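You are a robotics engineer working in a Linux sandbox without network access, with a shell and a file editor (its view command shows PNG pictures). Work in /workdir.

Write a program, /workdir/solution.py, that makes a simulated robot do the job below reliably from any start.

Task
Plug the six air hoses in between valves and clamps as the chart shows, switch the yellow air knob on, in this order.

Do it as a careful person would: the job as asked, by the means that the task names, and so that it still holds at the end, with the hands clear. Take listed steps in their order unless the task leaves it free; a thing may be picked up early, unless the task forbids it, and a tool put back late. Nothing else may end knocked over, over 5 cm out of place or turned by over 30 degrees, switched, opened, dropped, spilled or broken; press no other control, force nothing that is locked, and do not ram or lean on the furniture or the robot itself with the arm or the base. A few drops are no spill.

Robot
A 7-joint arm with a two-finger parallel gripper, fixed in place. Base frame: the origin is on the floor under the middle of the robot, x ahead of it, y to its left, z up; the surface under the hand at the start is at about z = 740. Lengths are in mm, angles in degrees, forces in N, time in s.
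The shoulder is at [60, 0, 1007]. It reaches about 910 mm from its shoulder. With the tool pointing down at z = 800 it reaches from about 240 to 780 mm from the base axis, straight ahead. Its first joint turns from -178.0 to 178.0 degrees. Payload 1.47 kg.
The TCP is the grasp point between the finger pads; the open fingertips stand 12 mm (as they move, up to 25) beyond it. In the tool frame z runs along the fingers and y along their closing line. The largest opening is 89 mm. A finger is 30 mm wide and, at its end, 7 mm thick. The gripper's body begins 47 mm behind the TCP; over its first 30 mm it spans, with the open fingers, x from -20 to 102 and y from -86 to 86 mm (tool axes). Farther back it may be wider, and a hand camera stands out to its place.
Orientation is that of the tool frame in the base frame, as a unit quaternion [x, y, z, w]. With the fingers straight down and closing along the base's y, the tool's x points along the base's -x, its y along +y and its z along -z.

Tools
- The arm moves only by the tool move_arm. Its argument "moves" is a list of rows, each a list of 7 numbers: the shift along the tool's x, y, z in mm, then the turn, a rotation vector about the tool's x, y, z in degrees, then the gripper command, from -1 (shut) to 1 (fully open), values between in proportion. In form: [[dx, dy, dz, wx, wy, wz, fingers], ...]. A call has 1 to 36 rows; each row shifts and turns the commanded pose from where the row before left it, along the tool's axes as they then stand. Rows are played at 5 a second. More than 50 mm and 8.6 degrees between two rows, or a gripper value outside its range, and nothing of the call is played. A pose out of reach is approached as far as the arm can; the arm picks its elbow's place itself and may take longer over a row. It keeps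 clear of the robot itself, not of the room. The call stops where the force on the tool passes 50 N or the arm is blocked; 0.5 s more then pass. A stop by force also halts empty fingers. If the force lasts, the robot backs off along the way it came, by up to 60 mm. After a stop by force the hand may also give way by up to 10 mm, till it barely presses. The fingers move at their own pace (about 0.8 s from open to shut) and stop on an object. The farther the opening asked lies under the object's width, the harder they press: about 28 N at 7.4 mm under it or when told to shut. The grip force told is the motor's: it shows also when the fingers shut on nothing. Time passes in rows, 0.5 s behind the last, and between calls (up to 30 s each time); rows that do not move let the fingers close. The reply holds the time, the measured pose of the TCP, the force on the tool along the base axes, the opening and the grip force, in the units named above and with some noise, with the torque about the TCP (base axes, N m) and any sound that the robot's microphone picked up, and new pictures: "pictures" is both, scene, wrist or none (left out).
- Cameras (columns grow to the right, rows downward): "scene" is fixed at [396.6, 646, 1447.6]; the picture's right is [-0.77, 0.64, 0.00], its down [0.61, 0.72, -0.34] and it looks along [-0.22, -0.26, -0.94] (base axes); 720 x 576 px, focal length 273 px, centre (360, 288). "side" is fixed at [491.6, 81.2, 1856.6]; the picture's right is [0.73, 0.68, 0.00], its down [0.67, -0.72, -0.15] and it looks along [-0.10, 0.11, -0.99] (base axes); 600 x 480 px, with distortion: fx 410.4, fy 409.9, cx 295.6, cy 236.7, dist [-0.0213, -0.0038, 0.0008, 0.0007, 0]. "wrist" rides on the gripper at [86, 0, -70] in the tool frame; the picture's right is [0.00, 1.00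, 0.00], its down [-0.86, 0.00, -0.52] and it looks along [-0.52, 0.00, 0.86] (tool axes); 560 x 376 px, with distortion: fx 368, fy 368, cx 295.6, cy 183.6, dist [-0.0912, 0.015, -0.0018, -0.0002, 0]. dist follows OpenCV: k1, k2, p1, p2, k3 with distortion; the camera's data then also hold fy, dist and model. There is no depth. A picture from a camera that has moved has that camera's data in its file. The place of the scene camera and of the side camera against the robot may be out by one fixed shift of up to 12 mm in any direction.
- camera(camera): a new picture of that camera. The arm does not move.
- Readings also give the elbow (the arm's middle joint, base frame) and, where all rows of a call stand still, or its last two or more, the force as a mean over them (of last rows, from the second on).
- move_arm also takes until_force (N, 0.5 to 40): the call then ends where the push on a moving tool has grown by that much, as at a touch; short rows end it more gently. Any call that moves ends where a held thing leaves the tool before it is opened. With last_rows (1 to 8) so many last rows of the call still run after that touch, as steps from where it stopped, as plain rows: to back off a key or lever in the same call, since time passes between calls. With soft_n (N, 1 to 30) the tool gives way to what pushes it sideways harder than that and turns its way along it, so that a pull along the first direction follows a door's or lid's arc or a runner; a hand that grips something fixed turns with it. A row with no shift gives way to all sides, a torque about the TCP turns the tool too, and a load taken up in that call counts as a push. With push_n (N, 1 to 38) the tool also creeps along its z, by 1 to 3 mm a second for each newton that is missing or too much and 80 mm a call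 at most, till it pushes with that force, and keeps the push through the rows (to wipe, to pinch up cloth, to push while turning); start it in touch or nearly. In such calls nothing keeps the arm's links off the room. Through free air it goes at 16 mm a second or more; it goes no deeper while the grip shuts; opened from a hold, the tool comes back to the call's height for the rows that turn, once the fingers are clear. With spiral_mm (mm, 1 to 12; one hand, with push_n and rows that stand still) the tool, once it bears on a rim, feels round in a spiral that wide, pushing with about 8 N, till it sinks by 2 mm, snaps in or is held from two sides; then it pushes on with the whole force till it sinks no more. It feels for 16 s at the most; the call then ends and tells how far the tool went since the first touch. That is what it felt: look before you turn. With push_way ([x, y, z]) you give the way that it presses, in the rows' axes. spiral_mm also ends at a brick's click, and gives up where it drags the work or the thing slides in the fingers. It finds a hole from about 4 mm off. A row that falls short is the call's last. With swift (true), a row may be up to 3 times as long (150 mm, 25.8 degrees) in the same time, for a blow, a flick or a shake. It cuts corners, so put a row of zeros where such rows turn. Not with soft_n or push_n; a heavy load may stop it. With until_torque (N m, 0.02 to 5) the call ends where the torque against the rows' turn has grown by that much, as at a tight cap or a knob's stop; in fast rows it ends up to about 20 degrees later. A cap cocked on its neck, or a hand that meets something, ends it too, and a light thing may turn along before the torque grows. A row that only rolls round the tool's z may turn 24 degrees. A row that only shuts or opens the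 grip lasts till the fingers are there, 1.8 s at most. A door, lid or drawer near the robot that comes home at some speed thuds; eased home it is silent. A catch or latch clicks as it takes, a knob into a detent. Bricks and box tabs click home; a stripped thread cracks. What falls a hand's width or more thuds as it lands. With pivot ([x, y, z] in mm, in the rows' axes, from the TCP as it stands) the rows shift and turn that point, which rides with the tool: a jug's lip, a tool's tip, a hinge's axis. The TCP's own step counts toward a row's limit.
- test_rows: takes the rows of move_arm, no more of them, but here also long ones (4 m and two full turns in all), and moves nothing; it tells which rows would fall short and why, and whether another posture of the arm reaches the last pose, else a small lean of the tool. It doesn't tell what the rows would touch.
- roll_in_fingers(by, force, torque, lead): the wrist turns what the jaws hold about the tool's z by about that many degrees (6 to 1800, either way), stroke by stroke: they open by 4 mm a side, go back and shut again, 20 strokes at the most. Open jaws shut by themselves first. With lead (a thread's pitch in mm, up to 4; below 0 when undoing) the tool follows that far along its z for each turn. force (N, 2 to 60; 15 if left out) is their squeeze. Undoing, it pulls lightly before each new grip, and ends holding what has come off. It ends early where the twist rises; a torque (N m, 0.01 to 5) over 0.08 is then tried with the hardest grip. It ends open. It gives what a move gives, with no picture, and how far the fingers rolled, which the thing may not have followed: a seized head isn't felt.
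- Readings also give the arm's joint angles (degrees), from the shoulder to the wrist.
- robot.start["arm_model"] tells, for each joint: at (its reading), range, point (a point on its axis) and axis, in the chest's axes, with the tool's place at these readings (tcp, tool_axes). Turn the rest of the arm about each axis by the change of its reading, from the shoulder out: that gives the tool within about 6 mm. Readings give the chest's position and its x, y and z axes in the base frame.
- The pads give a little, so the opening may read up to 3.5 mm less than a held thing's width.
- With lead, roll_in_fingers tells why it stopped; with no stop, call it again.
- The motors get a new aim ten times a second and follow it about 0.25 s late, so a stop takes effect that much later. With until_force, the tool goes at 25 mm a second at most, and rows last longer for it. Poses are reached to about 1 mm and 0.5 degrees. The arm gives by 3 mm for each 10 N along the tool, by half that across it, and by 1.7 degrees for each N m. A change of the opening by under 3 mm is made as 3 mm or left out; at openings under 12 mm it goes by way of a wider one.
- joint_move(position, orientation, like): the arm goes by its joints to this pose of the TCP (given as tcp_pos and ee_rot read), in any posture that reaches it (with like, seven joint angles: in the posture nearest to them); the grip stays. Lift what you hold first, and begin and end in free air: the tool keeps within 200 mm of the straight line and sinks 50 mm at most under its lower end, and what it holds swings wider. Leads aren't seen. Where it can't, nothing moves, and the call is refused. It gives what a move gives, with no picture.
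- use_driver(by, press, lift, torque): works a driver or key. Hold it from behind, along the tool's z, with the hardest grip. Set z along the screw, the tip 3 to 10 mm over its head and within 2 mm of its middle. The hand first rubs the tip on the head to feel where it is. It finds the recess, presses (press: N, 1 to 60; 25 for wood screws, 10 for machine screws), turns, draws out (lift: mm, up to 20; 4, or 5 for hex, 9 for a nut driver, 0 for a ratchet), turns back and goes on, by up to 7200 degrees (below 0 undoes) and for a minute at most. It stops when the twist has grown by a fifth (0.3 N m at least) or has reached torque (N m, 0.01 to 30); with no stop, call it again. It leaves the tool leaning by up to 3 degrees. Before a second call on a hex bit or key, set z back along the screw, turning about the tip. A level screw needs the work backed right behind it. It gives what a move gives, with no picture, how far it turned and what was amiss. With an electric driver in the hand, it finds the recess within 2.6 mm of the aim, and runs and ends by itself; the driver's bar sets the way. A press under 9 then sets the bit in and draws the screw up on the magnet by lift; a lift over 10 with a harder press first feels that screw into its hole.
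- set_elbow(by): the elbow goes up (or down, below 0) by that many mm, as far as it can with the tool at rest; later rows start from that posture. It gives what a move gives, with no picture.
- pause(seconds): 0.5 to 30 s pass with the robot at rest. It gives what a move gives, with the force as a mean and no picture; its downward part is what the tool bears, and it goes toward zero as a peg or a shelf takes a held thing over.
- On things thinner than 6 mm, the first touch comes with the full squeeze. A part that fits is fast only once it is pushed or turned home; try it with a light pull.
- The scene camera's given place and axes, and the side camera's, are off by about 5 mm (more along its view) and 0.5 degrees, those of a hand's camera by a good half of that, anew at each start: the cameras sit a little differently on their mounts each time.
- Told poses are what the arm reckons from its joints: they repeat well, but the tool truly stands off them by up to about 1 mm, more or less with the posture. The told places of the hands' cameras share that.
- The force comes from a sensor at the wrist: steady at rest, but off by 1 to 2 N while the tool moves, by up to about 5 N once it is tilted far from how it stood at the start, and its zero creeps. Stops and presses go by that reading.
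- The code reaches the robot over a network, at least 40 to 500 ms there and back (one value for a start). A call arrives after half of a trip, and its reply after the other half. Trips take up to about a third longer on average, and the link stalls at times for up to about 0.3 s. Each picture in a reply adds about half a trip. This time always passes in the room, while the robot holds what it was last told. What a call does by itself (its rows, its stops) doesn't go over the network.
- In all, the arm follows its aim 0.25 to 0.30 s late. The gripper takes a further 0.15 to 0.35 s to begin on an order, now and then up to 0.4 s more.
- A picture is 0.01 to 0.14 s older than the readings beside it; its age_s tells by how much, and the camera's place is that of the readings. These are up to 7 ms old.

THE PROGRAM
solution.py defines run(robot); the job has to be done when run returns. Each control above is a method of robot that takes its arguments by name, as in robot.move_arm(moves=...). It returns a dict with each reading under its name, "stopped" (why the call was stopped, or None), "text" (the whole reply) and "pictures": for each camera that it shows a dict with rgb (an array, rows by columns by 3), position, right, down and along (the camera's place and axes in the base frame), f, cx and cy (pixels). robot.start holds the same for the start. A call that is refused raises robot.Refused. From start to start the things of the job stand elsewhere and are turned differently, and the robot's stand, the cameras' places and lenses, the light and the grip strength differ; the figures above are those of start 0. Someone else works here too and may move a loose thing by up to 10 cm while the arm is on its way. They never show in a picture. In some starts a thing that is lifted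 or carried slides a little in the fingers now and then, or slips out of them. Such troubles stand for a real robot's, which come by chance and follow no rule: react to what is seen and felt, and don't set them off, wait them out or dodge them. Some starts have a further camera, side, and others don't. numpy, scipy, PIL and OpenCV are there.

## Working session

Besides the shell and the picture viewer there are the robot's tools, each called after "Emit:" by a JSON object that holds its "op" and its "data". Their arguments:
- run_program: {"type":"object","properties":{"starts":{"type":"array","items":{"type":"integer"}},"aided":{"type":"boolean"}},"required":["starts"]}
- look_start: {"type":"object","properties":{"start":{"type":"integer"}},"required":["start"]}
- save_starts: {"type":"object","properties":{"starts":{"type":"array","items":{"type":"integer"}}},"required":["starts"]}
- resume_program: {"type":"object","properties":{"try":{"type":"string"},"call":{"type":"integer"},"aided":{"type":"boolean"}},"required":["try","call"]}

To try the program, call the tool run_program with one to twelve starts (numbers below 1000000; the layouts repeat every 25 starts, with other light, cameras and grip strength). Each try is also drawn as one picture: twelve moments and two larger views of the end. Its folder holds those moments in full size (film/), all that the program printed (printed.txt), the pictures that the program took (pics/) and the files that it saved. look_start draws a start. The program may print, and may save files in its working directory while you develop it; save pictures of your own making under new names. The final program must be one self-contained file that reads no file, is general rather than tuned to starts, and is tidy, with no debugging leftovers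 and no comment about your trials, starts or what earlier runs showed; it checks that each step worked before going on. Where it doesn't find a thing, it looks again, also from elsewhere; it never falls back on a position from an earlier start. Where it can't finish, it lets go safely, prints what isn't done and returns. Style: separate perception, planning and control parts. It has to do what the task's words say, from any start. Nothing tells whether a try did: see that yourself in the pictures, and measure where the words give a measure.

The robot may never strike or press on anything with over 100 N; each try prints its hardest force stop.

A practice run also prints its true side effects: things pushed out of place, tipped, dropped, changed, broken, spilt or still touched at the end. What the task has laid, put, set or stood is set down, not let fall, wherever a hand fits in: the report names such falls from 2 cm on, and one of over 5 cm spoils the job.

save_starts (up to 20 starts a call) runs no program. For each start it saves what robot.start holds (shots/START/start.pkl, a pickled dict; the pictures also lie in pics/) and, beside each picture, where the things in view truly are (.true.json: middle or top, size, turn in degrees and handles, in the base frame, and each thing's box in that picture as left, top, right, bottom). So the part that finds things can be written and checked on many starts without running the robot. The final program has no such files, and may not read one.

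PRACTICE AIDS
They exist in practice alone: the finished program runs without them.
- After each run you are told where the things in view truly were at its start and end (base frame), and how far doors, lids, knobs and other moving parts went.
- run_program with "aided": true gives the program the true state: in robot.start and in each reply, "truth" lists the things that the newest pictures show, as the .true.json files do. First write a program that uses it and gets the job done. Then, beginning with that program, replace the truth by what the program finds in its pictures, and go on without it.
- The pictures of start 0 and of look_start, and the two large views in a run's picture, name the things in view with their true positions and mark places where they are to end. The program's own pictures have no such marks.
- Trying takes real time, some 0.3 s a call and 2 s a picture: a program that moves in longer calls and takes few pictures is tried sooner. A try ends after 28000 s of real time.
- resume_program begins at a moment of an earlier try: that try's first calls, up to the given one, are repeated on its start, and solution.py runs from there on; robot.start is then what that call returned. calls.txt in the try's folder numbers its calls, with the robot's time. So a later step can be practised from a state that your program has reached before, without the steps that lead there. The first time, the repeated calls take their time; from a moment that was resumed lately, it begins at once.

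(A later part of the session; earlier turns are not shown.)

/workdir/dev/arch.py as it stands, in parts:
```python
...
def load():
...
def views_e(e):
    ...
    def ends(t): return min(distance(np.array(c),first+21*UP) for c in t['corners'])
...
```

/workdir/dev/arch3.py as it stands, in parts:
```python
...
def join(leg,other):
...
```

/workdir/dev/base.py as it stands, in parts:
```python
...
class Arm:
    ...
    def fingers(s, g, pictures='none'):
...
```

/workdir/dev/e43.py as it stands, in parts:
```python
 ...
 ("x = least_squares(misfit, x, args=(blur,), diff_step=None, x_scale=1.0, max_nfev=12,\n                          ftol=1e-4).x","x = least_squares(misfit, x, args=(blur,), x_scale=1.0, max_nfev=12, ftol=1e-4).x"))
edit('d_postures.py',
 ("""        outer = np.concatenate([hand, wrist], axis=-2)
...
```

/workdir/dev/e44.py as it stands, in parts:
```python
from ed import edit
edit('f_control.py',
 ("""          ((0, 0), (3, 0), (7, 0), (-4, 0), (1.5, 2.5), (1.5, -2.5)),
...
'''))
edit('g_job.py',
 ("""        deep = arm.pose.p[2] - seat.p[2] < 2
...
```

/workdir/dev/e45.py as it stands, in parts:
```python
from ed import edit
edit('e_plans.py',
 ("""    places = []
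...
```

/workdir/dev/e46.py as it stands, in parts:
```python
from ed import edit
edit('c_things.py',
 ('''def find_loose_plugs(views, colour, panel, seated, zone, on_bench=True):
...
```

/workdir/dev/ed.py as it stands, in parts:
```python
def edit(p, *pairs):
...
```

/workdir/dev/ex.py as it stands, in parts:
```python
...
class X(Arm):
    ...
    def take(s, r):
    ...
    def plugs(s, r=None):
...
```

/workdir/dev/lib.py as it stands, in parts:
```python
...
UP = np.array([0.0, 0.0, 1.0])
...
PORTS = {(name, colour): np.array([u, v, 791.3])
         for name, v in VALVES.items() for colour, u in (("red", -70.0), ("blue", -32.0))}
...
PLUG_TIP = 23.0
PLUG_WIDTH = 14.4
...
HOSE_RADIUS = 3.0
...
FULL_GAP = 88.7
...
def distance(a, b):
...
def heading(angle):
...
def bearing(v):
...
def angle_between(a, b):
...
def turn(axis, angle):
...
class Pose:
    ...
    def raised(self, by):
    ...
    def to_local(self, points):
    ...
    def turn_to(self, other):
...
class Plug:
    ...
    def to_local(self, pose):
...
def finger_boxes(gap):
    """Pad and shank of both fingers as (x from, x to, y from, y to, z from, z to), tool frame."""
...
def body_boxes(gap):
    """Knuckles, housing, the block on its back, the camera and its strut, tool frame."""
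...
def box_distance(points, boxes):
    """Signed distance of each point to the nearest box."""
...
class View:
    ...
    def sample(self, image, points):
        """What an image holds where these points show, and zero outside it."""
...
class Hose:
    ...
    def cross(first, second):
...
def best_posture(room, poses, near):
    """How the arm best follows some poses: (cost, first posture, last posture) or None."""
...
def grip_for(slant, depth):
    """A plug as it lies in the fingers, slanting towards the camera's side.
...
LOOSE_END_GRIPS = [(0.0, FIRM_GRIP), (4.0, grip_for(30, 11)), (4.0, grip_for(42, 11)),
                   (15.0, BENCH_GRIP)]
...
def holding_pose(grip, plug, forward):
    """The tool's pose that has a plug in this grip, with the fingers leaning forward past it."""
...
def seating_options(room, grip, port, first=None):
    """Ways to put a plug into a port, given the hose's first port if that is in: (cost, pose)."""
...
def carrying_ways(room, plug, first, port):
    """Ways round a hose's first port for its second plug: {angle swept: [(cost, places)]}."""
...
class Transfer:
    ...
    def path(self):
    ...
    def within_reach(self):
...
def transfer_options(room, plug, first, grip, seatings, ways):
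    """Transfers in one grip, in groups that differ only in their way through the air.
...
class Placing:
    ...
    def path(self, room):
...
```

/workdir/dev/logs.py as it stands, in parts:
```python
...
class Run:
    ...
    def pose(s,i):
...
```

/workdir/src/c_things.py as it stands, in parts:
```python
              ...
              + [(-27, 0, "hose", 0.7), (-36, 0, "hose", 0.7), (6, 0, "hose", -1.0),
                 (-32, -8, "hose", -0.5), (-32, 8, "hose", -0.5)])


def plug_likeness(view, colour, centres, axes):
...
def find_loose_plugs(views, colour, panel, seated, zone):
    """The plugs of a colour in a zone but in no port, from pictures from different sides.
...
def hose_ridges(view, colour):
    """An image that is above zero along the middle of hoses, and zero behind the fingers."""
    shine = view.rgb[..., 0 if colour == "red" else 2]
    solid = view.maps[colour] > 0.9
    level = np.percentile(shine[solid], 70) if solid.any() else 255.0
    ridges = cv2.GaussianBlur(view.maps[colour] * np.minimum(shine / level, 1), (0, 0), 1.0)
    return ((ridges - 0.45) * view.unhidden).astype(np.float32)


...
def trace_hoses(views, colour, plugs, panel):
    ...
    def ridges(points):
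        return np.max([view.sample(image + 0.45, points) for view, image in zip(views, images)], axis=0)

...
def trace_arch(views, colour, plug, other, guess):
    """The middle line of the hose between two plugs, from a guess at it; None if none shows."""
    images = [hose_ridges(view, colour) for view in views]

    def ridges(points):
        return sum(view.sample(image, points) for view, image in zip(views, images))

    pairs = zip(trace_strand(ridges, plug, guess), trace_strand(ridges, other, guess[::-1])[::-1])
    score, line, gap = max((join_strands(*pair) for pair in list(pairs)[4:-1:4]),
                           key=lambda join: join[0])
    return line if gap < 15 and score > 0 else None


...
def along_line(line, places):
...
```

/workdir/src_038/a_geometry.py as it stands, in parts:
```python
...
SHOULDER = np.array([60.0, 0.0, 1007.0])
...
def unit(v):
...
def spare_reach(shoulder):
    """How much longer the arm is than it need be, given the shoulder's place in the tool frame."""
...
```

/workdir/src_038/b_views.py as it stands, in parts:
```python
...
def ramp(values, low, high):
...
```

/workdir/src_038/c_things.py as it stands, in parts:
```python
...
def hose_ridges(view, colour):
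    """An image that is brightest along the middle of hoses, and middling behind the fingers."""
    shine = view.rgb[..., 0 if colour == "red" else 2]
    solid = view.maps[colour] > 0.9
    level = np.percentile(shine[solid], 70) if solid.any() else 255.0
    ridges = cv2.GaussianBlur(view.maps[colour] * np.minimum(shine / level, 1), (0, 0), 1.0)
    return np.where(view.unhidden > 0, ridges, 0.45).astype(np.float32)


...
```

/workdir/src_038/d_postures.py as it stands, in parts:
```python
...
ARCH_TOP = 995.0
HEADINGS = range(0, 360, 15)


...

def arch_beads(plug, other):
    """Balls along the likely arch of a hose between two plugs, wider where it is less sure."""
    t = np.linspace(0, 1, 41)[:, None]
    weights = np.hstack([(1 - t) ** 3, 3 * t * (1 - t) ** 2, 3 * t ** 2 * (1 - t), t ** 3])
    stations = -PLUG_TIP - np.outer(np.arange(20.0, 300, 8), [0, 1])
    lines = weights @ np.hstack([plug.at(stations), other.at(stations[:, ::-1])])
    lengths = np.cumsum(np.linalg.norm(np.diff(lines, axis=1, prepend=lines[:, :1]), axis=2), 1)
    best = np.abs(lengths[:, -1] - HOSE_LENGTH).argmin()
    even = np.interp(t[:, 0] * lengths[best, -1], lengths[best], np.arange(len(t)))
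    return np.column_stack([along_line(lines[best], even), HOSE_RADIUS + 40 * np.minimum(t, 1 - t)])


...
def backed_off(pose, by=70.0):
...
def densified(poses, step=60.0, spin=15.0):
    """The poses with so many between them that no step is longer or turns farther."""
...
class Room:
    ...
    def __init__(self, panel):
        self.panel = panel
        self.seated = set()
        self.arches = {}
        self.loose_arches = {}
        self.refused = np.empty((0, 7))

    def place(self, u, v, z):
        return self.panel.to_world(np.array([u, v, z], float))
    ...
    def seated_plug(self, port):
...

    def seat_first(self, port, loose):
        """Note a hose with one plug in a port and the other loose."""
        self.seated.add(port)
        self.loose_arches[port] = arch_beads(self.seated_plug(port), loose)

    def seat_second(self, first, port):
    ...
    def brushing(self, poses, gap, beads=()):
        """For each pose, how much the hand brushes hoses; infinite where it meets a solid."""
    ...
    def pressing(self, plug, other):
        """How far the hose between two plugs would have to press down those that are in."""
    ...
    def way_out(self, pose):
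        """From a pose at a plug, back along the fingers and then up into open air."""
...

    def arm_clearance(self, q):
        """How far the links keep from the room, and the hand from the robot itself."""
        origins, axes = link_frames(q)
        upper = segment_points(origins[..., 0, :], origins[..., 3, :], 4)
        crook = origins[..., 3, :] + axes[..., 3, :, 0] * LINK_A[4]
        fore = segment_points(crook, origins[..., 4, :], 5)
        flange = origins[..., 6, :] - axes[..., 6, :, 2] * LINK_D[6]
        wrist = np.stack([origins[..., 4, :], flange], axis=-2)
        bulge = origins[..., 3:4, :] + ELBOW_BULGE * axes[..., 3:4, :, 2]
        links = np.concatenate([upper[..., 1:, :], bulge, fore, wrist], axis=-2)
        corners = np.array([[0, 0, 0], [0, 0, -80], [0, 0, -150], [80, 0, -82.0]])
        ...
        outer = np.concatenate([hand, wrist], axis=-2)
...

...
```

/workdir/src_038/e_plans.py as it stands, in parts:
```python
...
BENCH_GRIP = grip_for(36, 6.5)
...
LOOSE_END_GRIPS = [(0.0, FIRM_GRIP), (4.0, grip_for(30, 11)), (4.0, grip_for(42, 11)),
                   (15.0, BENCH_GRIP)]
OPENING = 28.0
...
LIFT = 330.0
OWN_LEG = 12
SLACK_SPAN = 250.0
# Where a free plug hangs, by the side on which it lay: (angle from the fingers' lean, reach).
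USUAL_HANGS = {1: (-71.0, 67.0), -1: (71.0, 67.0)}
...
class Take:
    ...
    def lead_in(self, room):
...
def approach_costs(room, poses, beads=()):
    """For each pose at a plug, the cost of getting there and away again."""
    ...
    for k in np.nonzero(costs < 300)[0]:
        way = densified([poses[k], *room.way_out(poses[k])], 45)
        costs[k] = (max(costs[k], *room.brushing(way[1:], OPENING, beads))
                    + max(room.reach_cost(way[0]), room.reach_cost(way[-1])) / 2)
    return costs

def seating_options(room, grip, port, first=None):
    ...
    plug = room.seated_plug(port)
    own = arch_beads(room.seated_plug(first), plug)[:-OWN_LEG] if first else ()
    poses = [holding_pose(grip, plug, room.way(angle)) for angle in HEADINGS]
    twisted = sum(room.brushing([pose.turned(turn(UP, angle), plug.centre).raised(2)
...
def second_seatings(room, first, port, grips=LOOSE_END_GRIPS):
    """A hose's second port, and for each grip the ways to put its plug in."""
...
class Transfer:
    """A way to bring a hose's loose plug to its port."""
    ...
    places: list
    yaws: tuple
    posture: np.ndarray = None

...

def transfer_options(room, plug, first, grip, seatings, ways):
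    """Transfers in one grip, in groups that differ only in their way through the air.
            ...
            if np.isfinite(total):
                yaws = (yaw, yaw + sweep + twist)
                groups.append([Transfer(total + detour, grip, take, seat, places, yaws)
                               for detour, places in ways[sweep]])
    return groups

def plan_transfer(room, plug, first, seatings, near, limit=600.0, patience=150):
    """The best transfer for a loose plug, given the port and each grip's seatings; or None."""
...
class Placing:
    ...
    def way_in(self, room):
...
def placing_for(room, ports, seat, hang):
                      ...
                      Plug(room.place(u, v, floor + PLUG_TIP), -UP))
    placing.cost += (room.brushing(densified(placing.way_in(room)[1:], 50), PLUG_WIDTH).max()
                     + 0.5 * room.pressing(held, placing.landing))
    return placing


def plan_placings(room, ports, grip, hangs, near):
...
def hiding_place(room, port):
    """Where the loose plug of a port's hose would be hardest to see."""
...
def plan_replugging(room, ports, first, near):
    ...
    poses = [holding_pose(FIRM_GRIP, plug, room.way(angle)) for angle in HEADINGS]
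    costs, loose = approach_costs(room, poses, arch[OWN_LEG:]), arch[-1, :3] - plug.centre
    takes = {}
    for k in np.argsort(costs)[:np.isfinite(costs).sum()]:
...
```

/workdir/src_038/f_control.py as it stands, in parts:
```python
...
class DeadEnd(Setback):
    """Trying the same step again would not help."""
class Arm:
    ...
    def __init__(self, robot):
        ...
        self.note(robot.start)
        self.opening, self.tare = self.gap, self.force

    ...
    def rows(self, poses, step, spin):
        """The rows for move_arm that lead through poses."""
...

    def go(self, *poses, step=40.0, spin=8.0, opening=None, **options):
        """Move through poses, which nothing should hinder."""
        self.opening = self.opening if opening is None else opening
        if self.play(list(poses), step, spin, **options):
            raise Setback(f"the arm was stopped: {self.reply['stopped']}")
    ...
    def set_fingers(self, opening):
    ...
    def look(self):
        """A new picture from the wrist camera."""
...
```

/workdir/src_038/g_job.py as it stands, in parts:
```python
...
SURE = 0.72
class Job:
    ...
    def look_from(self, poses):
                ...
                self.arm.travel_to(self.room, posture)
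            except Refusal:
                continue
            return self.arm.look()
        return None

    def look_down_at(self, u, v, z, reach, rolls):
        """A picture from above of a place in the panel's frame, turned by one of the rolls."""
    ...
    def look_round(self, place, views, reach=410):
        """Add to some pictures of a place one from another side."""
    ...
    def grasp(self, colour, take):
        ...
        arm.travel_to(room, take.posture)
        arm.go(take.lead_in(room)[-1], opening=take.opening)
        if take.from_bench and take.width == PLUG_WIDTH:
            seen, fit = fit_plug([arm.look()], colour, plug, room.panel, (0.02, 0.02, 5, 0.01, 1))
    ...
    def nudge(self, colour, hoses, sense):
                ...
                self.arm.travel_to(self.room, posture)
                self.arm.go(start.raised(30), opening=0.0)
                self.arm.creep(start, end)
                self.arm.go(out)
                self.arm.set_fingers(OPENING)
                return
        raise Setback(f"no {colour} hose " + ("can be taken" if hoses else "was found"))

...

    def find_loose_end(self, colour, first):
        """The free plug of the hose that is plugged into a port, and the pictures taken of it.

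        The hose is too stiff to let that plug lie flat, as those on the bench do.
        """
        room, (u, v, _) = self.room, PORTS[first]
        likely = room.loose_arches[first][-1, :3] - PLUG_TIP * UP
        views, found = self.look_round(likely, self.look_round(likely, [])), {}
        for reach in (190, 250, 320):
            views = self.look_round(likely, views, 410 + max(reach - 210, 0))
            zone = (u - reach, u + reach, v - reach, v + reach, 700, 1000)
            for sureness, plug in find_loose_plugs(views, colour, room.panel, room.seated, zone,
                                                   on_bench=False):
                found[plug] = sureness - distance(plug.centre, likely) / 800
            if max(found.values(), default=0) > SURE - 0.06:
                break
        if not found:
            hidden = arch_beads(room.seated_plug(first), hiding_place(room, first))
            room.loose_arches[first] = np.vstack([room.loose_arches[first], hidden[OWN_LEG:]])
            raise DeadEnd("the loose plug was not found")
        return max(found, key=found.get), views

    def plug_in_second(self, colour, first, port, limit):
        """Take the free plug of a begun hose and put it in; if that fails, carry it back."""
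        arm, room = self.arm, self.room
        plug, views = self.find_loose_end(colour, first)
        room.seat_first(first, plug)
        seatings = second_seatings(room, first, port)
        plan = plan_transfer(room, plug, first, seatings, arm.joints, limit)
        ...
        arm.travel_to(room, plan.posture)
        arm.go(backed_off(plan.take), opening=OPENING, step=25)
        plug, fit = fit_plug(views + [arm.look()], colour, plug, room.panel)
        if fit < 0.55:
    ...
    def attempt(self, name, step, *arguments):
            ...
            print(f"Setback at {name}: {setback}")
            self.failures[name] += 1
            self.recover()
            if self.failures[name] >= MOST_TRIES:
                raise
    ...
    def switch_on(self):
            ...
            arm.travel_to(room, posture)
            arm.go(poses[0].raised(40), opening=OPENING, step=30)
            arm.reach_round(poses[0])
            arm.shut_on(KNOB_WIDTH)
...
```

```bash
cd /workdir/dev; cat > e47.py <<'EOF'
from ed import edit
edit('c_things.py',
 ('''    """An image that is above zero along the middle of hoses, and zero behind the fingers."""''',
  '''    """An image that is brightest along the middle of hoses, and middling behind the fingers."""'''),
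 ('''    return ((ridges - 0.45) * view.unhidden).astype(np.float32)''',
  '''    return np.where(view.unhidden > 0, ridges, MIDDLING).astype(np.float32)'''),
 ('view.sample(image + 0.45, points)','view.sample(image, points)'),
 ('''    images = [hose_ridges(view, colour) for view in views]

    def ridges(points):
        return sum(''','''    images = [hose_ridges(view, colour) - MIDDLING for view in views]

    def ridges(points):
        return sum('''),
 ('''(-32, -8, "hose", -0.5), (-32, 8, "hose", -0.5)])
''','''(-32, -8, "hose", -0.5), (-32, 8, "hose", -0.5)])
MIDDLING = 0.45
'''))
edit('d_postures.py',
 ('''HEADINGS = range(0, 360, 15)
''','''OWN_LEG = 12
HEADINGS = range(0, 360, 15)
'''),
 ('''    return np.column_stack([along_line(lines[best], even), HOSE_RADIUS + 40 * np.minimum(t, 1 - t)])
''','''    return loose_beads(along_line(lines[best], even), 20)


def beside_hand(arch):
    """The beads that a hand at an arch's far end has to mind: near that end only the sure ones."""
    return arch[(np.arange(len(arch), 0, -1) > OWN_LEG) | (arch[:, 3] < 2 * HOSE_RADIUS)]
'''),
 ('''def arch_beads(plug, other):
    """Balls along the likely arch of a hose between two plugs, wider where it is less sure."""
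''','''def loose_beads(line, doubt):
    """Balls along a hose whose middle is known less well than its ends."""
    return np.column_stack([line, HOSE_RADIUS + doubt * np.bartlett(len(line))])


def arch_beads(plug, other):
    """Balls along the likely arch of a hose between two plugs."""
'''),
 ('''        self.refused = np.empty((0, 7))
''','''        self.refused = np.empty((0, 7))
        self.troubles = []
'''),
 ('''    def seat_first(self, port, loose):
        """Note a hose with one plug in a port and the other loose."""
        self.seated.add(port)
        self.loose_arches[port] = arch_beads(self.seated_plug(port), loose)
''','''    def seat_first(self, port, loose, line=None):
        """Note a hose with one plug in a port and the other loose, and its line if that is seen."""
        self.seated.add(port)
        self.loose_arches[port] = (arch_beads(self.seated_plug(port), loose) if line is None
                                   else loose_beads(line, 5))
'''),
 ('''    def arm_clearance(self, q):''','''    def trouble_cost(self, pose):
        """What speaks against a pose like those in which something went wrong."""
        return sum(60 for other in self.troubles
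                   if distance(pose.p, other.p) < 110 and np.linalg.norm(pose.turn_to(other)) < 22)

    def arm_clearance(self, q):'''))
edit('e_plans.py',
 ('OWN_LEG = 12\n',''),
 ('''        costs[k] = (max(costs[k], *room.brushing(way[1:], OPENING, beads))
''','''        costs[k] = (max(costs[k], *room.brushing(way[1:], OPENING, beads))
                    + room.trouble_cost(poses[k])
'''),
 ('''        way = densified([poses[k], *room.way_out(poses[k])], 45)''','''        way = densified([poses[k], *room.way_out(poses[k])], 30)'''),
 ('''arch_beads(room.seated_plug(first), plug)[:-OWN_LEG] if first else ()''','''beside_hand(arch_beads(room.seated_plug(first), plug)) if first else ()'''),
 ('''    own = arch_beads(room.seated_plug(first), plug)[:-OWN_LEG]
''','''    own = beside_hand(room.loose_arches.get(first, arch_beads(room.seated_plug(first), plug)))
'''),
 ('''    costs, loose = approach_costs(room, poses, arch[OWN_LEG:]), arch[-1, :3] - plug.centre
''','''    costs, loose = approach_costs(room, poses, beside_hand(arch[::-1])), arch[-1, :3] - plug.centre
'''))
edit('g_job.py',
 (('    def find_loose_end(self','    def plug_in_second('),'''    def find_loose_end(self, colour, first):
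        """The free plug of the hose in a port, that hose's line if it shows, and the pictures."""
        room, (u, v, _), fixed = self.room, PORTS[first], self.room.seated_plug(first)
        likely = room.loose_arches[first][-1, :3] - PLUG_TIP * UP
        views = self.look_round(likely, self.look_round(likely, []))
        for reach in (190, 250, 320):
            views = self.look_round(likely, views, 410 + max(reach - 210, 0))
            zone = (u - reach, u + reach, v - reach, v + reach, 700, 1000)
            found = find_loose_plugs(views, colour, room.panel, room.seated, zone)
            for _, plug in found:
                line = trace_arch(views, colour, fixed, plug, arch_beads(fixed, plug)[:, :3])
                if line is not None:
                    return plug, line, views
        for sureness, plug in found:
            if sureness > SURE and plug.axis[2] < -0.4:
                return plug, None, views
        hidden = arch_beads(fixed, hiding_place(room, first))
        room.loose_arches[first] = np.vstack([room.loose_arches[first], hidden[OWN_LEG:]])
        raise DeadEnd("the loose plug was not found")

'''),
 ('''        plug, views = self.find_loose_end(colour, first)
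        room.seat_first(first, plug)
''','''        plug, line, views = self.find_loose_end(colour, first)
        room.seat_first(first, plug, line)
'''),
 ('''        arm.go(backed_off(plan.take), opening=OPENING, step=25)
''','''        arm.set_fingers(OPENING)
        arm.go(backed_off(plan.take), step=25)
'''),
 ('''        arm.go(take.lead_in(room)[-1], opening=take.opening)
''','''        arm.set_fingers(take.opening)
        arm.go(take.lead_in(room)[-1])
'''),
 ('''                self.arm.go(start.raised(30), opening=0.0)
''','''                self.arm.set_fingers(0.0)
                self.arm.go(start.raised(30))
'''),
 ('''                self.arm.set_fingers(OPENING)
                return
''','''                return
'''),
 ('''            arm.go(poses[0].raised(40), opening=OPENING, step=30)
''','''            arm.set_fingers(OPENING)
            arm.go(poses[0].raised(40), step=30)
'''),
 ('''            except Refusal:
                continue
            return self.arm.look()
''','''            except Refusal:
                continue
            if self.arm.opening < FULL_GAP:
                self.arm.set_fingers(FULL_GAP)
            return self.arm.look()
'''),
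 ('''            self.failures[name] += 1
''','''            self.failures[name] += 1
            self.room.troubles.append(self.arm.pose)
'''))
edit('f_control.py',
 ('''    def go(self, *poses, step=40.0, spin=8.0, opening=None, **options):
        """Move through poses, which nothing should hinder."""
        self.opening = self.opening if opening is None else opening
''','''    def go(self, *poses, step=40.0, spin=8.0, **options):
        """Move through poses, which nothing should hinder."""
'''),
 ('''        self.opening, self.tare = self.gap, self.force''','''        self.opening, self.tare = FULL_GAP, self.force'''))
EOF
python3 e47.py; ./mk.sh tap.py; awk 'length>100' ../src/*.py; grep -n "opening=" ../src/*.py
cat > t44.py <<'EOF'
from arch import *
import time,sys
del trace_arch
from lib import trace_arch
E=load(); rows=[]
for e in E[int(sys.argv[1])::int(sys.argv[2])]:
    room=e['room']; room.troubles=[]; first=e['first']; fixed=room.seated_plug(first)
    t0=time.time(); line=trace_arch(views_e(e),first[1],fixed,e['plug'],arch_beads(fixed,e['plug'])[:,:3]); t1=time.time()-t0
    if line is None: print(e['name'],e['call'],'no line'); continue
    room.seat_first(first,e['plug'],line)
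    plan=plan_transfer(room,e['plug'],first,second_seatings(room,first,e['seatings'][0]),e['near'],600)
    old=e['plan'].cost if e['plan'] else 999
    if plan is None: print(e['name'],e['call'],'no plan',round(old)); continue
    way=densified([plan.take,*room.way_out(plan.take)],10)
    pts=along_line(line,np.arange(0,40.1,.5))
    D=np.array([box_distance(p.to_local(pts),finger_boxes(OPENING)+body_boxes(OPENING)) for p in way])-3
    ch=np.linalg.norm(plan.take.turn_to(e['plan'].take)) if e['plan'] else -1
    rows.append((old,plan.cost,D.min(),ch,t1))
    if e['res']!='ok' or D.min()<4 or abs(plan.cost-old)>60: print(e['name'],e['call'],np.array(rows[-1]),e['res'][:30],flush=True)
print(np.percentile(rows,[5,25,50,75,95],axis=0))
EOF
(python3 t44.py 0 2 > ../tmp/o1 2>&1 & python3 t44.py 1 2 > ../tmp/o2 2>&1; wait); cat ../tmp/o1 ../tmp/o2
```

```text
034_start26 357 [89.1 89.  11.   0.   1. ] the plug does not lie well in 
038_start63 524 no line
038_start63 606 [333.3 551.5  -6.8   0.    1.2] the loose plug is not where it
038_start63 666 [468.4 416.   10.5 120.1   1.3] the loose plug is not where it
038_start63 706 no line
038_start66 433 [ 64.2 129.   11.   90.2   1.2] the loose plug is not where it
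038_start66 461 [ 98.7 550.5 -20.7  15.    1. ] the loose plug is not where it
038_start66 528 [ 71.6 521.5 -16.7   0.    1.7] the fingers shut to 0 mm inste
038_start66 595 [ 65.3 303.8  -8.1  30.    1.5] the loose plug is not where it
038_start66 621 [ 75.9 525.9 -13.8   0.    1.2] the plug did not go home
038_start66 723 [104.1 551.6 -22.3   0.    1. ] the loose plug is not where it
038_start66 780 [ 75.  328.6  -2.7  90.2   1.2] the fingers shut to 0 mm inste
038_start70 118 [110.7 109.9  11.    0.    1.5] the arm fell short
038_start70 172 [104.1  85.1   7.3  16.1   1.2] the arm fell short
[[ 58.9  60.1  -4.5   0.    1. ]
 [ 68.7  70.9  10.7   0.    1.1]
 [ 88.4  89.2  11.    0.    1.1]
 [100.5 102.6  11.   15.    1.2]
 [170.6 378.   11.   81.8   1.7]]
034_start17 502 [165.4 100.7  11.   15.    1.1] ok
034_start26 314 no plan 999
037_start40 510 no plan 999
037_start41 55 [109.3 103.   10.9  75.    1.1] the fingers shut to 5 mm inste
037_start45 124 [102.2 102.1  11.    0.    1.6] the arm fell short
038_start63 567 no plan 999
038_start63 622 no line
038_start63 687 no line
038_start63 746 no line
038_start66 444 [ 80.4 530.2 -18.8   0.    1.1] the fingers shut to 5 mm inste
038_start66 511 no line
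038_start66 544 [ 71.8 521.8 -17.4   0.    1.2] the fingers shut to 5 mm inste
038_start66 608 [ 74.3 519.8 -12.3  30.    1.2] the loose plug is not where it
038_start66 710 [ 71.3 520.2 -24.9   0.    1.1] the loose plug is not where it
038_start66 737 no plan 999
038_start66 795 [100.7 549.7 -29.    0.    1.2] the loose plug is not where it
038_start70 107 [101.2 100.3  11.    0.    1. ] the arm fell short
038_start70 130 [111.9 110.9  10.8   0.    1.1] the arm fell short
[[ 64.8  66.4   4.8   0.    1. ]
 [ 76.5  82.6  10.7   0.    1.1]
 [101.  100.4  11.    0.    1.1]
 [125.3 137.2  11.   15.9   1.2]
 [192.  303.1  11.   75.2   1.5]]
```

```bash
cd /workdir/dev; cat > t45.py <<'EOF'
from arch import *
import time,sys
del trace_arch
from lib import trace_arch
E=load(); want=[a.split(':') for a in sys.argv[1:]]
for e in E:
    if [e['name'][-2:],str(e['call'])] not in want: continue
    room=e['room']; room.troubles=[]; first=e['first']; fixed=room.seated_plug(first); plug=e['plug']; P=room.panel
    line=trace_arch(views_e(e),first[1],fixed,plug,arch_beads(fixed,plug)[:,:3])
    print(e['name'],e['call'],P.to_local(plug.centre),plug.axis@P.R, 'yaw0',bearing(P.R[:,0])); print(P.to_local(line[::-4]).round().tolist())
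    room.seat_first(first,plug,line); own=beside_hand(room.loose_arches[first])
    tilt = turn(np.cross(-UP, plug.axis), angle_between(-UP, plug.axis))
    for sl,d in ((30,11),(36,11),(42,11),(55,11),(65,11),(36,6.5),(55,6.5)):
        grip=grip_for(sl,d)
        takes=[holding_pose(grip,plug,tilt@heading(y)) for y in HEADINGS]
        c=approach_costs(room,takes,own)
        s=seating_options(room,grip,e['seatings'][0],first)
        print(sl,d,' '.join('%4s'%('-' if not np.isfinite(x) else round(x)) for x in c),'| seats',sorted(round(x) for x,_ in s)[:4])
EOF
python3 t45.py 66:433 66:444 66:710 66:595 63:606 63:666
```

```text
038_start63 606 [-133.    -0.1  758.2] [ 0.7 -0.2 -0.7] yaw0 44.901313956081395
[[-148.0, 4.0, 775.0], [-173.0, 7.0, 803.0], [-199.0, 5.0, 831.0], [-216.0, -2.0, 864.0], [-225.0, -9.0, 899.0], [-209.0, -31.0, 923.0], [-175.0, -43.0, 918.0], [-146.0, -46.0, 894.0], [-115.0, -45.0, 873.0], [-81.0, -48.0, 857.0], [-70.0, -48.0, 822.0]]
30 11    -  163  361  333    -    -    -    -  450  450    -    -    -    -  318  357  450    -    -    -    -    -    -    - | seats [150, 165, 212, 240]
36 11    -    -    -  325    -    -    -    -  321  369    -    -    -    -  356  369  388    -    -    -    -    -    -    - | seats [167, 424, 450, 450]
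42 11    -    -    -    -    -    -    -    -  260  275    -    -    -    -  415  386  238   53    -    -    -    -    -    - | seats [126, 366, 450, 450]
55 11    -    -    -    -    -    -    -    -    -    -    -    -    -    -  439  450    -    -   25    -    -    -    -    - | seats [23]
65 11    -    -    -    -    -    -    -    -    -    -    -    -    -    -    -    -    -    -    -    -    -    -    -    - | seats [15]
36 6.5    -    -    -    -    -    -    -    -  318  285    -    -    -    -    -  357  302    -    -    -    -    -    -    - | seats [147, 368, 450, 450]
55 6.5    -    -    -    -    -    -    -    -    -  238    -    -    -    -  415  450    -    -    -    -    -    -    -    - | seats [11]
038_start63 666 [-136.    11.1  755.9] [ 0.8 -0.  -0.6] yaw0 44.901313956081395
[[-154.0, 11.0, 770.0], [-184.0, 9.0, 793.0], [-208.0, -2.0, 820.0], [-229.0, -13.0, 849.0], [-239.0, -30.0, 882.0], [-220.0, -53.0, 904.0], [-183.0, -58.0, 903.0], [-151.0, -52.0, 886.0], [-117.0, -47.0, 869.0], [-81.0, -46.0, 856.0], [-70.0, -48.0, 822.0]]
30 11    -    -    -    -    -    -    -    -    -    -  450  450  450  450  438  142   63   29    2    0   17    -    -    - | seats [150, 165, 212, 240]
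36 11    -    -    -    -    -    -    -    -    -    -  450  450  450  450  388  203  166    7    1   16    -    -    -    - | seats [167, 424, 450, 450]
42 11    -    -    -    -    -    -    -    -    -    -    -  450  450  450  450  386  340   28    2    0    -    -    -    - | seats [126, 366, 450, 450]
55 11    -    -    -    -    -    -    -    -    -    -    -    -  450  450  450  450  329  120    0    7    -    -    -    - | seats [23]
65 11    -    -    -    -    -    -    -    -    -    -    -    -    -    -    -    -    -    -    0    -    -    -    -    - | seats [15]
36 6.5    -    -    -    -    -    -    -    -    -    -  341  450  450  450  450  182  225    4    1   11   13    -    -    - | seats [147, 368, 450, 450]
55 6.5    -    -    -    -    -    -    -    -    -    -    -  450  450  450  450  400  318   70    0    3    -    -    -    - | seats [11]
038_start66 433 [  16.2 -217.3  762.2] [ 0.  -0.4 -0.9] yaw0 44.87841519852726
[[16.0, -207.0, 783.0], [14.0, -198.0, 816.0], [7.0, -219.0, 845.0], [-2.0, -246.0, 871.0], [-11.0, -269.0, 899.0], [-9.0, -249.0, 925.0], [3.0, -216.0, 917.0], [11.0, -191.0, 890.0], [21.0, -166.0, 864.0], [32.0, -132.0, 852.0], [33.0, -112.0, 821.0]]
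30 11    -    -    -   38  182  450  450  450  450  450  450  450  292  126  122   40    -    -    -    -    -    -    -    - | seats [93, 96, 114, 134]
36 11    -    -    -    8  139  383  450  450  450  450  450  450  263  229  114    -    -    -    -    -    -    -    -    - | seats [28, 38, 41, 51]
42 11    -    -    -    -   75  326  450  450  450  450  450  450  219    -    -    -    -    -    -    -    -    -    -    - | seats [3, 6, 9, 25]
55 11    -    -    -    -    -   46  277  450  450  450  334    -    -    -    -    -    -    -    -    -    -    -    -    - | seats [0, 0, 3, 4]
65 11    -    -    -    -    -    -  168  337  392  356  349    -    -    -    -    -    -    -    -    -    -    -    -    - | seats [22]
36 6.5    -    -    -    5  106  367  450  450  450  450  450  450  262  224   79    -    -    -    -    -    -    -    -    - | seats [13, 15, 19, 29]
55 6.5    -    -    -    -    -   20  208  450  450  450  286    -    -    -    -    -    -    -    -    -    -    -    -    - | seats [0, 0, 1, 3]
038_start66 444 [  61.4 -192.6  762.5] [ 0.5 -0.2 -0.9] yaw0 44.87841519852726
[[50.0, -188.0, 782.0], [31.0, -191.0, 813.0], [6.0, -217.0, 825.0], [-17.0, -246.0, 830.0], [-39.0, -270.0, 846.0], [-43.0, -259.0, 877.0], [-24.0, -228.0, 883.0], [-3.0, -200.0, 869.0], [15.0, -170.0, 855.0], [29.0, -137.0, 846.0], [33.0, -112.0, 821.0]]
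30 11    -    -    -    -    -    -    -  450  450  450  450  305  117   38    7    2    -    -    -    -    -    -    -    - | seats [93, 96, 114, 134]
36 11    -    -    -    -    -    -    -  450  450  450  443  226   41    3    0    0    -    -    -    -    -    -    -    - | seats [28, 38, 41, 51]
42 11    -    -    -    -    -    -    -    -  450  450  386  117    2    0    0    0    0    -    -    -    -    -    -    - | seats [3, 6, 9, 25]
55 11    -    -    -    -    -    -    -    -    -  301   95    7   11    -    -    -    -    -    -    -    -    -    -    - | seats [0, 0, 3, 4]
65 11    -    -    -    -    -    -    -    -    -    -   13    -    -    -    -    -    -    -    -    -    -    -    -    - | seats [22]
36 6.5    -    -    -    -    -    -    -  450  450  450  386  153   18    0    0    0   15    -    -    -    -    -    -    - | seats [13, 15, 19, 29]
55 6.5    -    -    -    -    -    -    -    -    -  290   56    8   13    -    -    -    -    -    -    -    -    -    -    - | seats [0, 0, 1, 3]
038_start66 595 [  28.2 -223.2  760.6] [ 0.1 -0.6 -0.8] yaw0 44.87841519852726
[[26.0, -210.0, 780.0], [15.0, -199.0, 813.0], [-14.0, -210.0, 835.0], [-43.0, -229.0, 850.0], [-68.0, -240.0, 873.0], [-63.0, -218.0, 899.0], [-33.0, -198.0, 900.0], [-2.0, -189.0, 880.0], [21.0, -166.0, 862.0], [31.0, -133.0, 848.0], [33.0, -112.0, 821.0]]
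30 11    -    -    -    -    -  450  450  450  450  450  361  178   54   22   26    -    -    -    -    -    -    -    -    - | seats [93, 96, 114, 134]
36 11    -    -    -    -    -  450  450  450  450  399  138   58    7    5    8    -    -    -    -    -    -    -    -    - | seats [28, 38, 41, 51]
42 11    -    -    -    -    -  450  450  450  450  246   90    5    5   12    -    -    -    -    -    -    -    -    -    - | seats [3, 6, 9, 26]
55 11    -    -    -    -    -  450  450  450  357  108    0    9    -    -    -    -    -    -    -    -    -    -    -    - | seats [0, 0, 3, 5]
65 11    -    -    -    -    -    -  450  450  141    1    7    -    -    -    -    -    -    -    -    -    -    -    -    - | seats [30]
36 6.5    -    -    -    -    -  450  450  450  450  360  125   28    1    5    9    -    -    -    -    -    -    -    -    - | seats [13, 15, 19, 29]
55 6.5    -    -    -    -    -  450  450  450  310   62    0   10    -    -    -    -    -    -    -    -    -    -    -    - | seats [0, 1, 1, 3]
038_start66 710 [  53.6 -211.4  761.2] [ 0.3 -0.4 -0.9] yaw0 44.87841519852726
[[46.0, -203.0, 781.0], [30.0, -197.0, 814.0], [6.0, -215.0, 836.0], [-19.0, -238.0, 852.0], [-42.0, -255.0, 874.0], [-41.0, -234.0, 902.0], [-18.0, -206.0, 900.0], [11.0, -191.0, 882.0], [30.0, -166.0, 862.0], [35.0, -131.0, 849.0], [33.0, -112.0, 821.0]]
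30 11    -    -    -    -  450  450  450  450  450  450  450  354  282  171   99   58   74    -    -    -    -    -    -    - | seats [93, 96, 114, 134]
36 11    -    -    -    -    -  450  450  450  450  450  436  220  135   71   18    2    9    -    -    -    -    -    -    - | seats [28, 38, 41, 51]
42 11    -    -    -    -    -    -  450  450  450  450  194  107   18    5    7    -    -    -    -    -    -    -    -    - | seats [3, 6, 9, 25]
55 11    -    -    -    -    -    -    -  450  450  193    4    8    -    -    -    -    -    -    -    -    -    -    -    - | seats [0, 0, 3, 4]
65 11    -    -    -    -    -    -    -    -    -   59   11    -    -    -    -    -    -    -    -    -    -    -    -    - | seats [30]
36 6.5    -    -    -    -    -  450  450  450  450  450  346  220   85   26    3    3    2    -    -    -    -    -    -    - | seats [13, 15, 19, 29]
55 6.5    -    -    -    -    -    -    -  450  450  193    2    9    -    -    -    -    -    -    -    -    -    -    -    - | seats [0, 0, 1, 3]
```

```bash
cd /workdir/dev; cat > t46.py <<'EOF'
from arch import *
import time,sys
del trace_arch
from lib import trace_arch
E=load(); want=[a.split(':') for a in sys.argv[1:]]
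for e in E:
    if [e['name'][-2:],str(e['call'])] not in want: continue
    room=e['room']; room.troubles=[]; first=e['first']; fixed=room.seated_plug(first); plug=e['plug']; P=room.panel
    line=trace_arch(views_e(e),first[1],fixed,plug,arch_beads(fixed,plug)[:,:3])
    room.seat_first(first,plug,line)
    port,by=second_seatings(room,first,e['seatings'][0],LOOSE_END_GRIPS+[(12,grip_for(55,11))])
    ways=carrying_ways(room,plug,first,port); print(e['name'],e['call'],'sweeps',list(ways),'inward',bearing(fixed.centre-plug.centre))
    print([sorted((round(c),round(bearing(s.R[:,2]))) for c,s in seats)[:9] for g,seats in by])
    groups=sorted([g for grip,seats in by for g in transfer_options(room,plug,first,grip,seats,ways)],key=lambda g:g[0].cost)
    n=0
    for g in groups[:400]:
        if g[0].cost>330: break
        ok=[o for o in g if o.within_reach()]
        if not ok: continue
        o=ok[0]; br=room.brushing(densified(o.path(),60)[1:-1],PLUG_WIDTH).max()
        f=best_posture(room,room.way_out(o.take)[::-1]+o.path()+room.way_out(o.seat),e['near'])
        n+=1
        if n<12 or f: print(n,round(o.cost),np.round(o.yaws),round(np.degrees(np.arcsin(o.grip.axis[0]))),'brush',br.round(),f and round(f[0]))
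        if n>60: break
    print('tried',n)
EOF
python3 t46.py 66:444 66:710 63:666 | cut -c1-420
```

```text
038_start63 666 sweeps [np.float64(-158.44586658650894), np.float64(201.55413341349106)] inward 3.0456199798468546
[[(167, 105), (424, 90), (450, -45), (450, 45), (450, 60), (450, 75)], [(154, 120), (169, 105), (216, -60), (244, -30), (264, -45), (376, 90), (412, 0), (424, 75), (454, -15)], [(130, 105), (370, 90), (454, 45), (454, 60), (454, 75)], [(162, 105), (383, 90), (465, -45), (465, 45), (465, 60), (465, 75)], [(35, 105)]]
1 120 [270. 465.] 55 brush 413.0 None
2 125 [285. 465.] 55 brush 209.0 None
3 213 [285. 465.] 42 brush 167.0 None
4 217 [270. 465.] 42 brush 249.0 None
5 241 [255. 465.] 55 brush 450.0 None
6 244 [255. 465.] 42 brush 427.0 None
7 248 [270. 465.] 36 brush 212.0 None
8 252 [255. 465.] 36 brush 349.0 None
9 252 [270. 465.] 36 brush 206.0 None
10 252 [285. 465.] 30 brush 87.0 None
11 255 [285. 465.] 36 brush 140.0 None
19 317 [240. 105.] 30 brush 143.0 92
20 317 [270. 300.] 30 brush 44.0 167
tried 22
038_start66 444 sweeps [np.float64(-153.94834336911111), np.float64(206.05165663088889)] inward 154.2709030007503
[[(28, 75), (38, 90), (41, 60), (51, 105), (77, 120), (180, 135), (198, 45), (323, 150), (338, -150)], [(97, 60), (100, 75), (118, 90), (138, 105), (158, 120), (201, 135), (242, 45), (341, 150), (350, -150)], [(7, 75), (10, 90), (13, 60), (29, 105), (67, 120), (136, 45), (158, 135), (313, 150), (318, 30)], [(28, 75), (30, 60), (34, 90), (44, 105), (76, 120), (148, 45), (181, 135), (329, 30), (330, 150)], [(12, 60), (
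tried 0
038_start66 710 sweeps [np.float64(-146.25753809441693), np.float64(213.74246190558307)] inward 146.5800977260561
[[(28, 75), (38, 90), (41, 60), (51, 105), (77, 120), (180, 135), (198, 45), (323, 150), (338, -150)], [(97, 60), (100, 75), (118, 90), (138, 105), (158, 120), (201, 135), (242, 45), (341, 150), (350, -150)], [(7, 75), (10, 90), (13, 60), (29, 105), (67, 120), (136, 45), (158, 135), (313, 150), (318, 30)], [(28, 75), (30, 60), (34, 90), (44, 105), (76, 120), (148, 45), (181, 135), (329, 30), (330, 150)], [(12, 60), (
tried 0
```

```bash
cd /workdir/dev; cat > e48.py <<'EOF'
from ed import edit
edit('e_plans.py',
 ('''                   (15.0, BENCH_GRIP)]''','''                   (15.0, BENCH_GRIP), (25.0, grip_for(52, 11))]'''),
 (('    yaws: tuple\n','def transfer_options'),'''    swivel: float
    tilt: np.ndarray
    posture: np.ndarray = None

    def carry(self):
        """Where the tool is at the places and how it is turned, as the plug comes upright."""
        left = np.linspace(1, 0, len(self.places))[:, None]
        R = (Rotation.from_rotvec(ramp(left, 0.3, 1) * self.tilt, degrees=True)
             * Rotation.from_rotvec(-left * self.swivel * UP, degrees=True)).as_matrix()
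        return self.places - R @ self.seat.R @ self.grip.centre, R @ self.seat.R

    def path(self):
        return [self.take, *map(Pose, *self.carry()), self.seat]

    def within_reach(self):
        p, R = self.carry()
        return spare_reach(np.einsum("ni,nij->nj", SHOULDER - p, R)).min() > 5


'''),
 ('''    tilt = turn(np.cross(-UP, plug.axis), angle_between(-UP, plug.axis))
    takes = [holding_pose(grip, plug, tilt @ heading(yaw)) for yaw in HEADINGS]
''','''    hinge, tilt = unit(np.cross(-UP, plug.axis)), angle_between(-UP, plug.axis)
    takes = [holding_pose(grip, plug, turn(hinge, tilt) @ heading(yaw)) for yaw in HEADINGS]
'''),
 ('''                yaws = (yaw, yaw + sweep + twist)
                groups.append([Transfer(total + detour, grip, take, seat, places, yaws)
                               for detour, places in ways[sweep]])
''','''                groups.append([Transfer(total + detour, grip, take, seat, places, sweep + twist,
                                        tilt * hinge) for detour, places in ways[sweep]])
'''))
EOF
python3 e48.py; sed -n 85,118p ../src/a_geometry.py; ./mk.sh tap.py; sed -i 's/rows.append((old,plan.cost,D.min(),ch,t1))/rows.append((old,plan.cost,D.min(),ch,time.time()-t0,np.degrees(np.arcsin(plan.grip.axis[0]))))/; s/or abs(plan.cost-old)>60/or abs(plan.cost-old)>60 or rows[-1][-1]>50/' t44.py
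(python3 t44.py 0 2 > ../tmp/o1 2>&1 & python3 t44.py 1 2 > ../tmp/o2 2>&1; wait); cat ../tmp/o1 ../tmp/o2
```

```text
def unit(v):
    v = np.asarray(v, float)
    return v / (np.linalg.norm(v, axis=-1, keepdims=True) + 1e-12)


def distance(a, b):
    return np.linalg.norm(np.asarray(a) - b, axis=-1)


def segment_points(a, b, count):
    shares = np.linspace(0, 1, count)[:, None]
    return a[..., None, :] + shares * (b - a)[..., None, :]


def heading(angle):
    return np.array([np.cos(np.radians(angle)), np.sin(np.radians(angle)), 0.0])


def bearing(v):
    return np.degrees(np.arctan2(v[..., 1], v[..., 0]))


def wrapped(angle):
    return (angle + 180.0) % 360.0 - 180.0


def angle_between(a, b):
    return np.degrees(np.arccos(np.clip(np.sum(unit(a) * unit(b), axis=-1), -1, 1)))


def turn(axis, angle):
    return Rotation.from_rotvec(unit(axis) * np.radians(angle)).as_matrix()


034_start26 357 [89.1 89.  11.   0.   3.1 42. ] the plug does not lie well in 
037_start46 472 [302.5 237.4  10.8  10.    3.1  52. ] ok
037_start49 515 [290.3 184.4  11.   18.    3.5  52. ] ok
037_start52 611 [135.  142.2  11.   16.    3.3  52. ] ok
038_start60 540 [272.4 181.1  11.   10.    3.4  52. ] ok
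038_start63 524 no line
038_start63 606 [333.3 472.6  -6.   18.    3.6  52. ] the loose plug is not where it
038_start63 666 [468.4 400.3  10.5 120.1   7.8  30. ] the loose plug is not where it
038_start63 706 no line
038_start66 433 [ 64.2 101.9  10.8  75.6   3.3  52. ] the loose plug is not where it
038_start66 461 [98.7 65.2 11.  75.2  3.4 42. ] the loose plug is not where it
038_start66 528 [71.6 60.4 11.  75.   3.4 42. ] the fingers shut to 0 mm inste
038_start66 595 [65.3 57.8  8.1 60.   3.2 42. ] the loose plug is not where it
038_start66 621 [75.9 61.6 10.8 75.   3.2 42. ] the plug did not go home
038_start66 723 [104.1  65.6  10.8  75.2   3.2  42. ] the loose plug is not where it
038_start66 780 [ 75.  240.1  -1.   90.2   4.1  36. ] the fingers shut to 0 mm inste
038_start70 118 [110.7 109.9  11.    0.   20.3  42. ] the arm fell short
038_start70 172 [104.1  84.5   7.3  16.1  12.2  36. ] the arm fell short
[[ 58.9  58.3   7.4   0.    2.7  36. ]
 [ 68.7  68.5  10.8   0.    3.1  42. ]
 [ 88.4  86.5  11.    3.    3.4  42. ]
 [100.5  98.2  11.   16.1   3.9  42. ]
 [170.6 176.6  11.   90.2   8.1  46.5]]
034_start17 502 [165.4 100.7  11.   15.    3.   42. ] ok
034_start26 314 [999.  205.3  10.2  -1.    6.6  36. ] the loose plug stands where it
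034_start35 483 [291.6 183.5  11.   18.    2.7  52. ] ok
034_start38 503 [278.5 192.7  10.8  10.    4.3  52. ] ok
037_start40 510 [999.  448.3  -5.7  -1.    5.1  36. ] the loose plug stands where it
037_start41 55 [109.3 103.   10.9  75.    2.3  42. ] the fingers shut to 5 mm inste
037_start42 333 no plan 206
037_start45 124 [102.2 102.1  11.    0.   16.4  42. ] the arm fell short
037_start49 54 [166.4 104.6  10.9  60.    5.7  42. ] ok
038_start63 567 no plan 999
038_start63 622 no line
038_start63 687 no line
038_start63 746 no line
038_start64 499 [288.  190.6  11.   18.    3.3  52. ] ok
038_start66 444 [80.4 67.  11.  60.   2.8 42. ] the fingers shut to 5 mm inste
038_start66 511 no line
038_start66 544 [71.8 62.2 10.5 75.   3.  42. ] the fingers shut to 5 mm inste
038_start66 608 [74.3 61.3  9.  75.   3.1 42. ] the loose plug is not where it
038_start66 710 [71.3 73.3 11.  75.   2.9 42. ] the loose plug is not where it
038_start66 737 [999.   68.2  10.9  -1.    3.4  42. ] the loose plug stands where it
038_start66 795 [100.7  69.6  11.  120.1   3.   42. ] the loose plug is not where it
038_start70 107 [101.2 100.3  11.    0.   15.6  42. ] the arm fell short
038_start70 130 [111.9 110.9  10.8   0.   17.8  42. ] the arm fell short
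[[ 64.9  62.9   7.2   0.    2.7  36. ]
 [ 77.5  74.8  10.8   0.    3.2  42. ]
 [101.2  98.3  11.    0.    3.6  42. ]
 [130.9 116.   11.   21.    5.1  42. ]
 [268.4 189.9  11.  114.8  15.8  42. ]]
```

```bash
cd /workdir/dev; sed -i 's/LOOSE_END_GRIPS+\[(12,grip_for(55,11))\]/LOOSE_END_GRIPS/; s/np.round(o.yaws)/round(bearing(o.take.R[:,2])),round(o.swivel),round(bearing(o.seat.R[:,2]))/; s/if n>60: break/if n>260: break/; s/groups\[:400\]/groups/; s/g\[0\].cost>330/g[0].cost>450/' t46.py; sed -i "s/    port,by=/    print(P.to_local(plug.centre),plug.axis,e['plan'] if e['plan'] is None or isinstance(e['plan'],Transfer) and 0 else {k:(v if k!='take' and k!='seat' else bearing(v.R[:,2])) for k,v in (e['plan'] if isinstance(e['plan'],dict) else e['plan'].__dict__).items() if k!='places'})\n    port,by=/" t46.py; python3 t46.py 42:333 | cut -c1-420 | head -40
```

```text
[-129.5   18.9  762.2] [ 0.1 -0.  -1. ] {'cost': np.float64(206.18558021047681), 'grip': Plug(centre=array([-1.4,  0. , 32.6]), axis=array([0.6, 0. , 0.8])), 'take': np.float64(24.05663766470826), 'seat': np.float64(-74.88957044289711), 'yaws': (30, np.float64(-74.88957044289711)), 'posture': array([ 45.3, -82.7, -43.1, 135.7, 139.1, -73.1, -17.5])}
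037_start42 333 sweeps [np.float64(-129.50078491908488)] inward -17.4698124837823
[[(0, -105), (0, -90), (2, -75), (152, -60), (401, -45), (450, -30), (450, -15), (450, 0), (450, 90)], [(4, -105), (14, -90), (34, -75), (156, -60), (285, 105), (358, -45), (418, -30), (426, 90), (454, -15)], [(4, -105), (4, -90), (4, -75), (112, -60), (363, -45), (454, -30), (454, -15), (454, 0)], [(15, -105), (15, -90), (16, -75), (141, -60), (368, -45), (465, -30), (465, -15), (465, 0), (465, 90)], [(25, -105), (2
1 111 24 -105 -75 36 brush 0.0 None
2 112 24 -120 -90 36 brush 0.0 None
3 113 24 -135 -105 36 brush 0.0 None
4 119 27 -105 -75 52 brush 0.0 None
5 121 27 -120 -90 52 brush 0.0 None
6 122 27 -135 -105 52 brush 0.0 None
7 122 12 -90 -75 42 brush 0.0 None
8 124 12 -105 -90 42 brush 0.0 None
9 125 12 -120 -105 42 brush 0.0 None
10 126 13 -90 -75 52 brush 0.0 None
11 127 13 -105 -90 52 brush 0.0 None
tried 56
```

```bash
cd /workdir/dev; cat > e49.py <<'EOF'
from ed import edit
edit('e_plans.py',
 ('''                                        tilt * hinge) for detour, places in ways[sweep]])
''','''                                        tilt * hinge * (tilt > 12))
                               for detour, places in ways[sweep]])
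'''),
 ('''    placing.cost += (room.brushing(densified(placing.way_in(room)[1:], 50), PLUG_WIDTH).max()
                     + 0.5 * room.pressing(held, placing.landing))
''','''    placing.cost += (room.brushing(densified(placing.way_in(room)[1:], 50), PLUG_WIDTH).max()
                     + 0.5 * room.pressing(held, placing.landing)
                     + sum(100 * (distance(place, placing.landing.centre) < 40)
                           for place in room.bad_landings))
'''))
edit('d_postures.py',('''        self.troubles = []
''','''        self.troubles, self.bad_landings = [], []
'''))
EOF
python3 e49.py; ./mk.sh tap.py; sed -i 's/room.troubles=\[\]/room.troubles=[]; room.bad_landings=[]/' t44.py t45.py t46.py
(python3 t44.py 0 2 > ../tmp/o1 2>&1 & python3 t44.py 1 2 > ../tmp/o2 2>&1; wait); cat ../tmp/o1 ../tmp/o2 | grep -v "start70\|no line"
```

```text
Still running in the background as job /tmp/bash_jobs.1000/68151b3d7366 (pid 11638).
```

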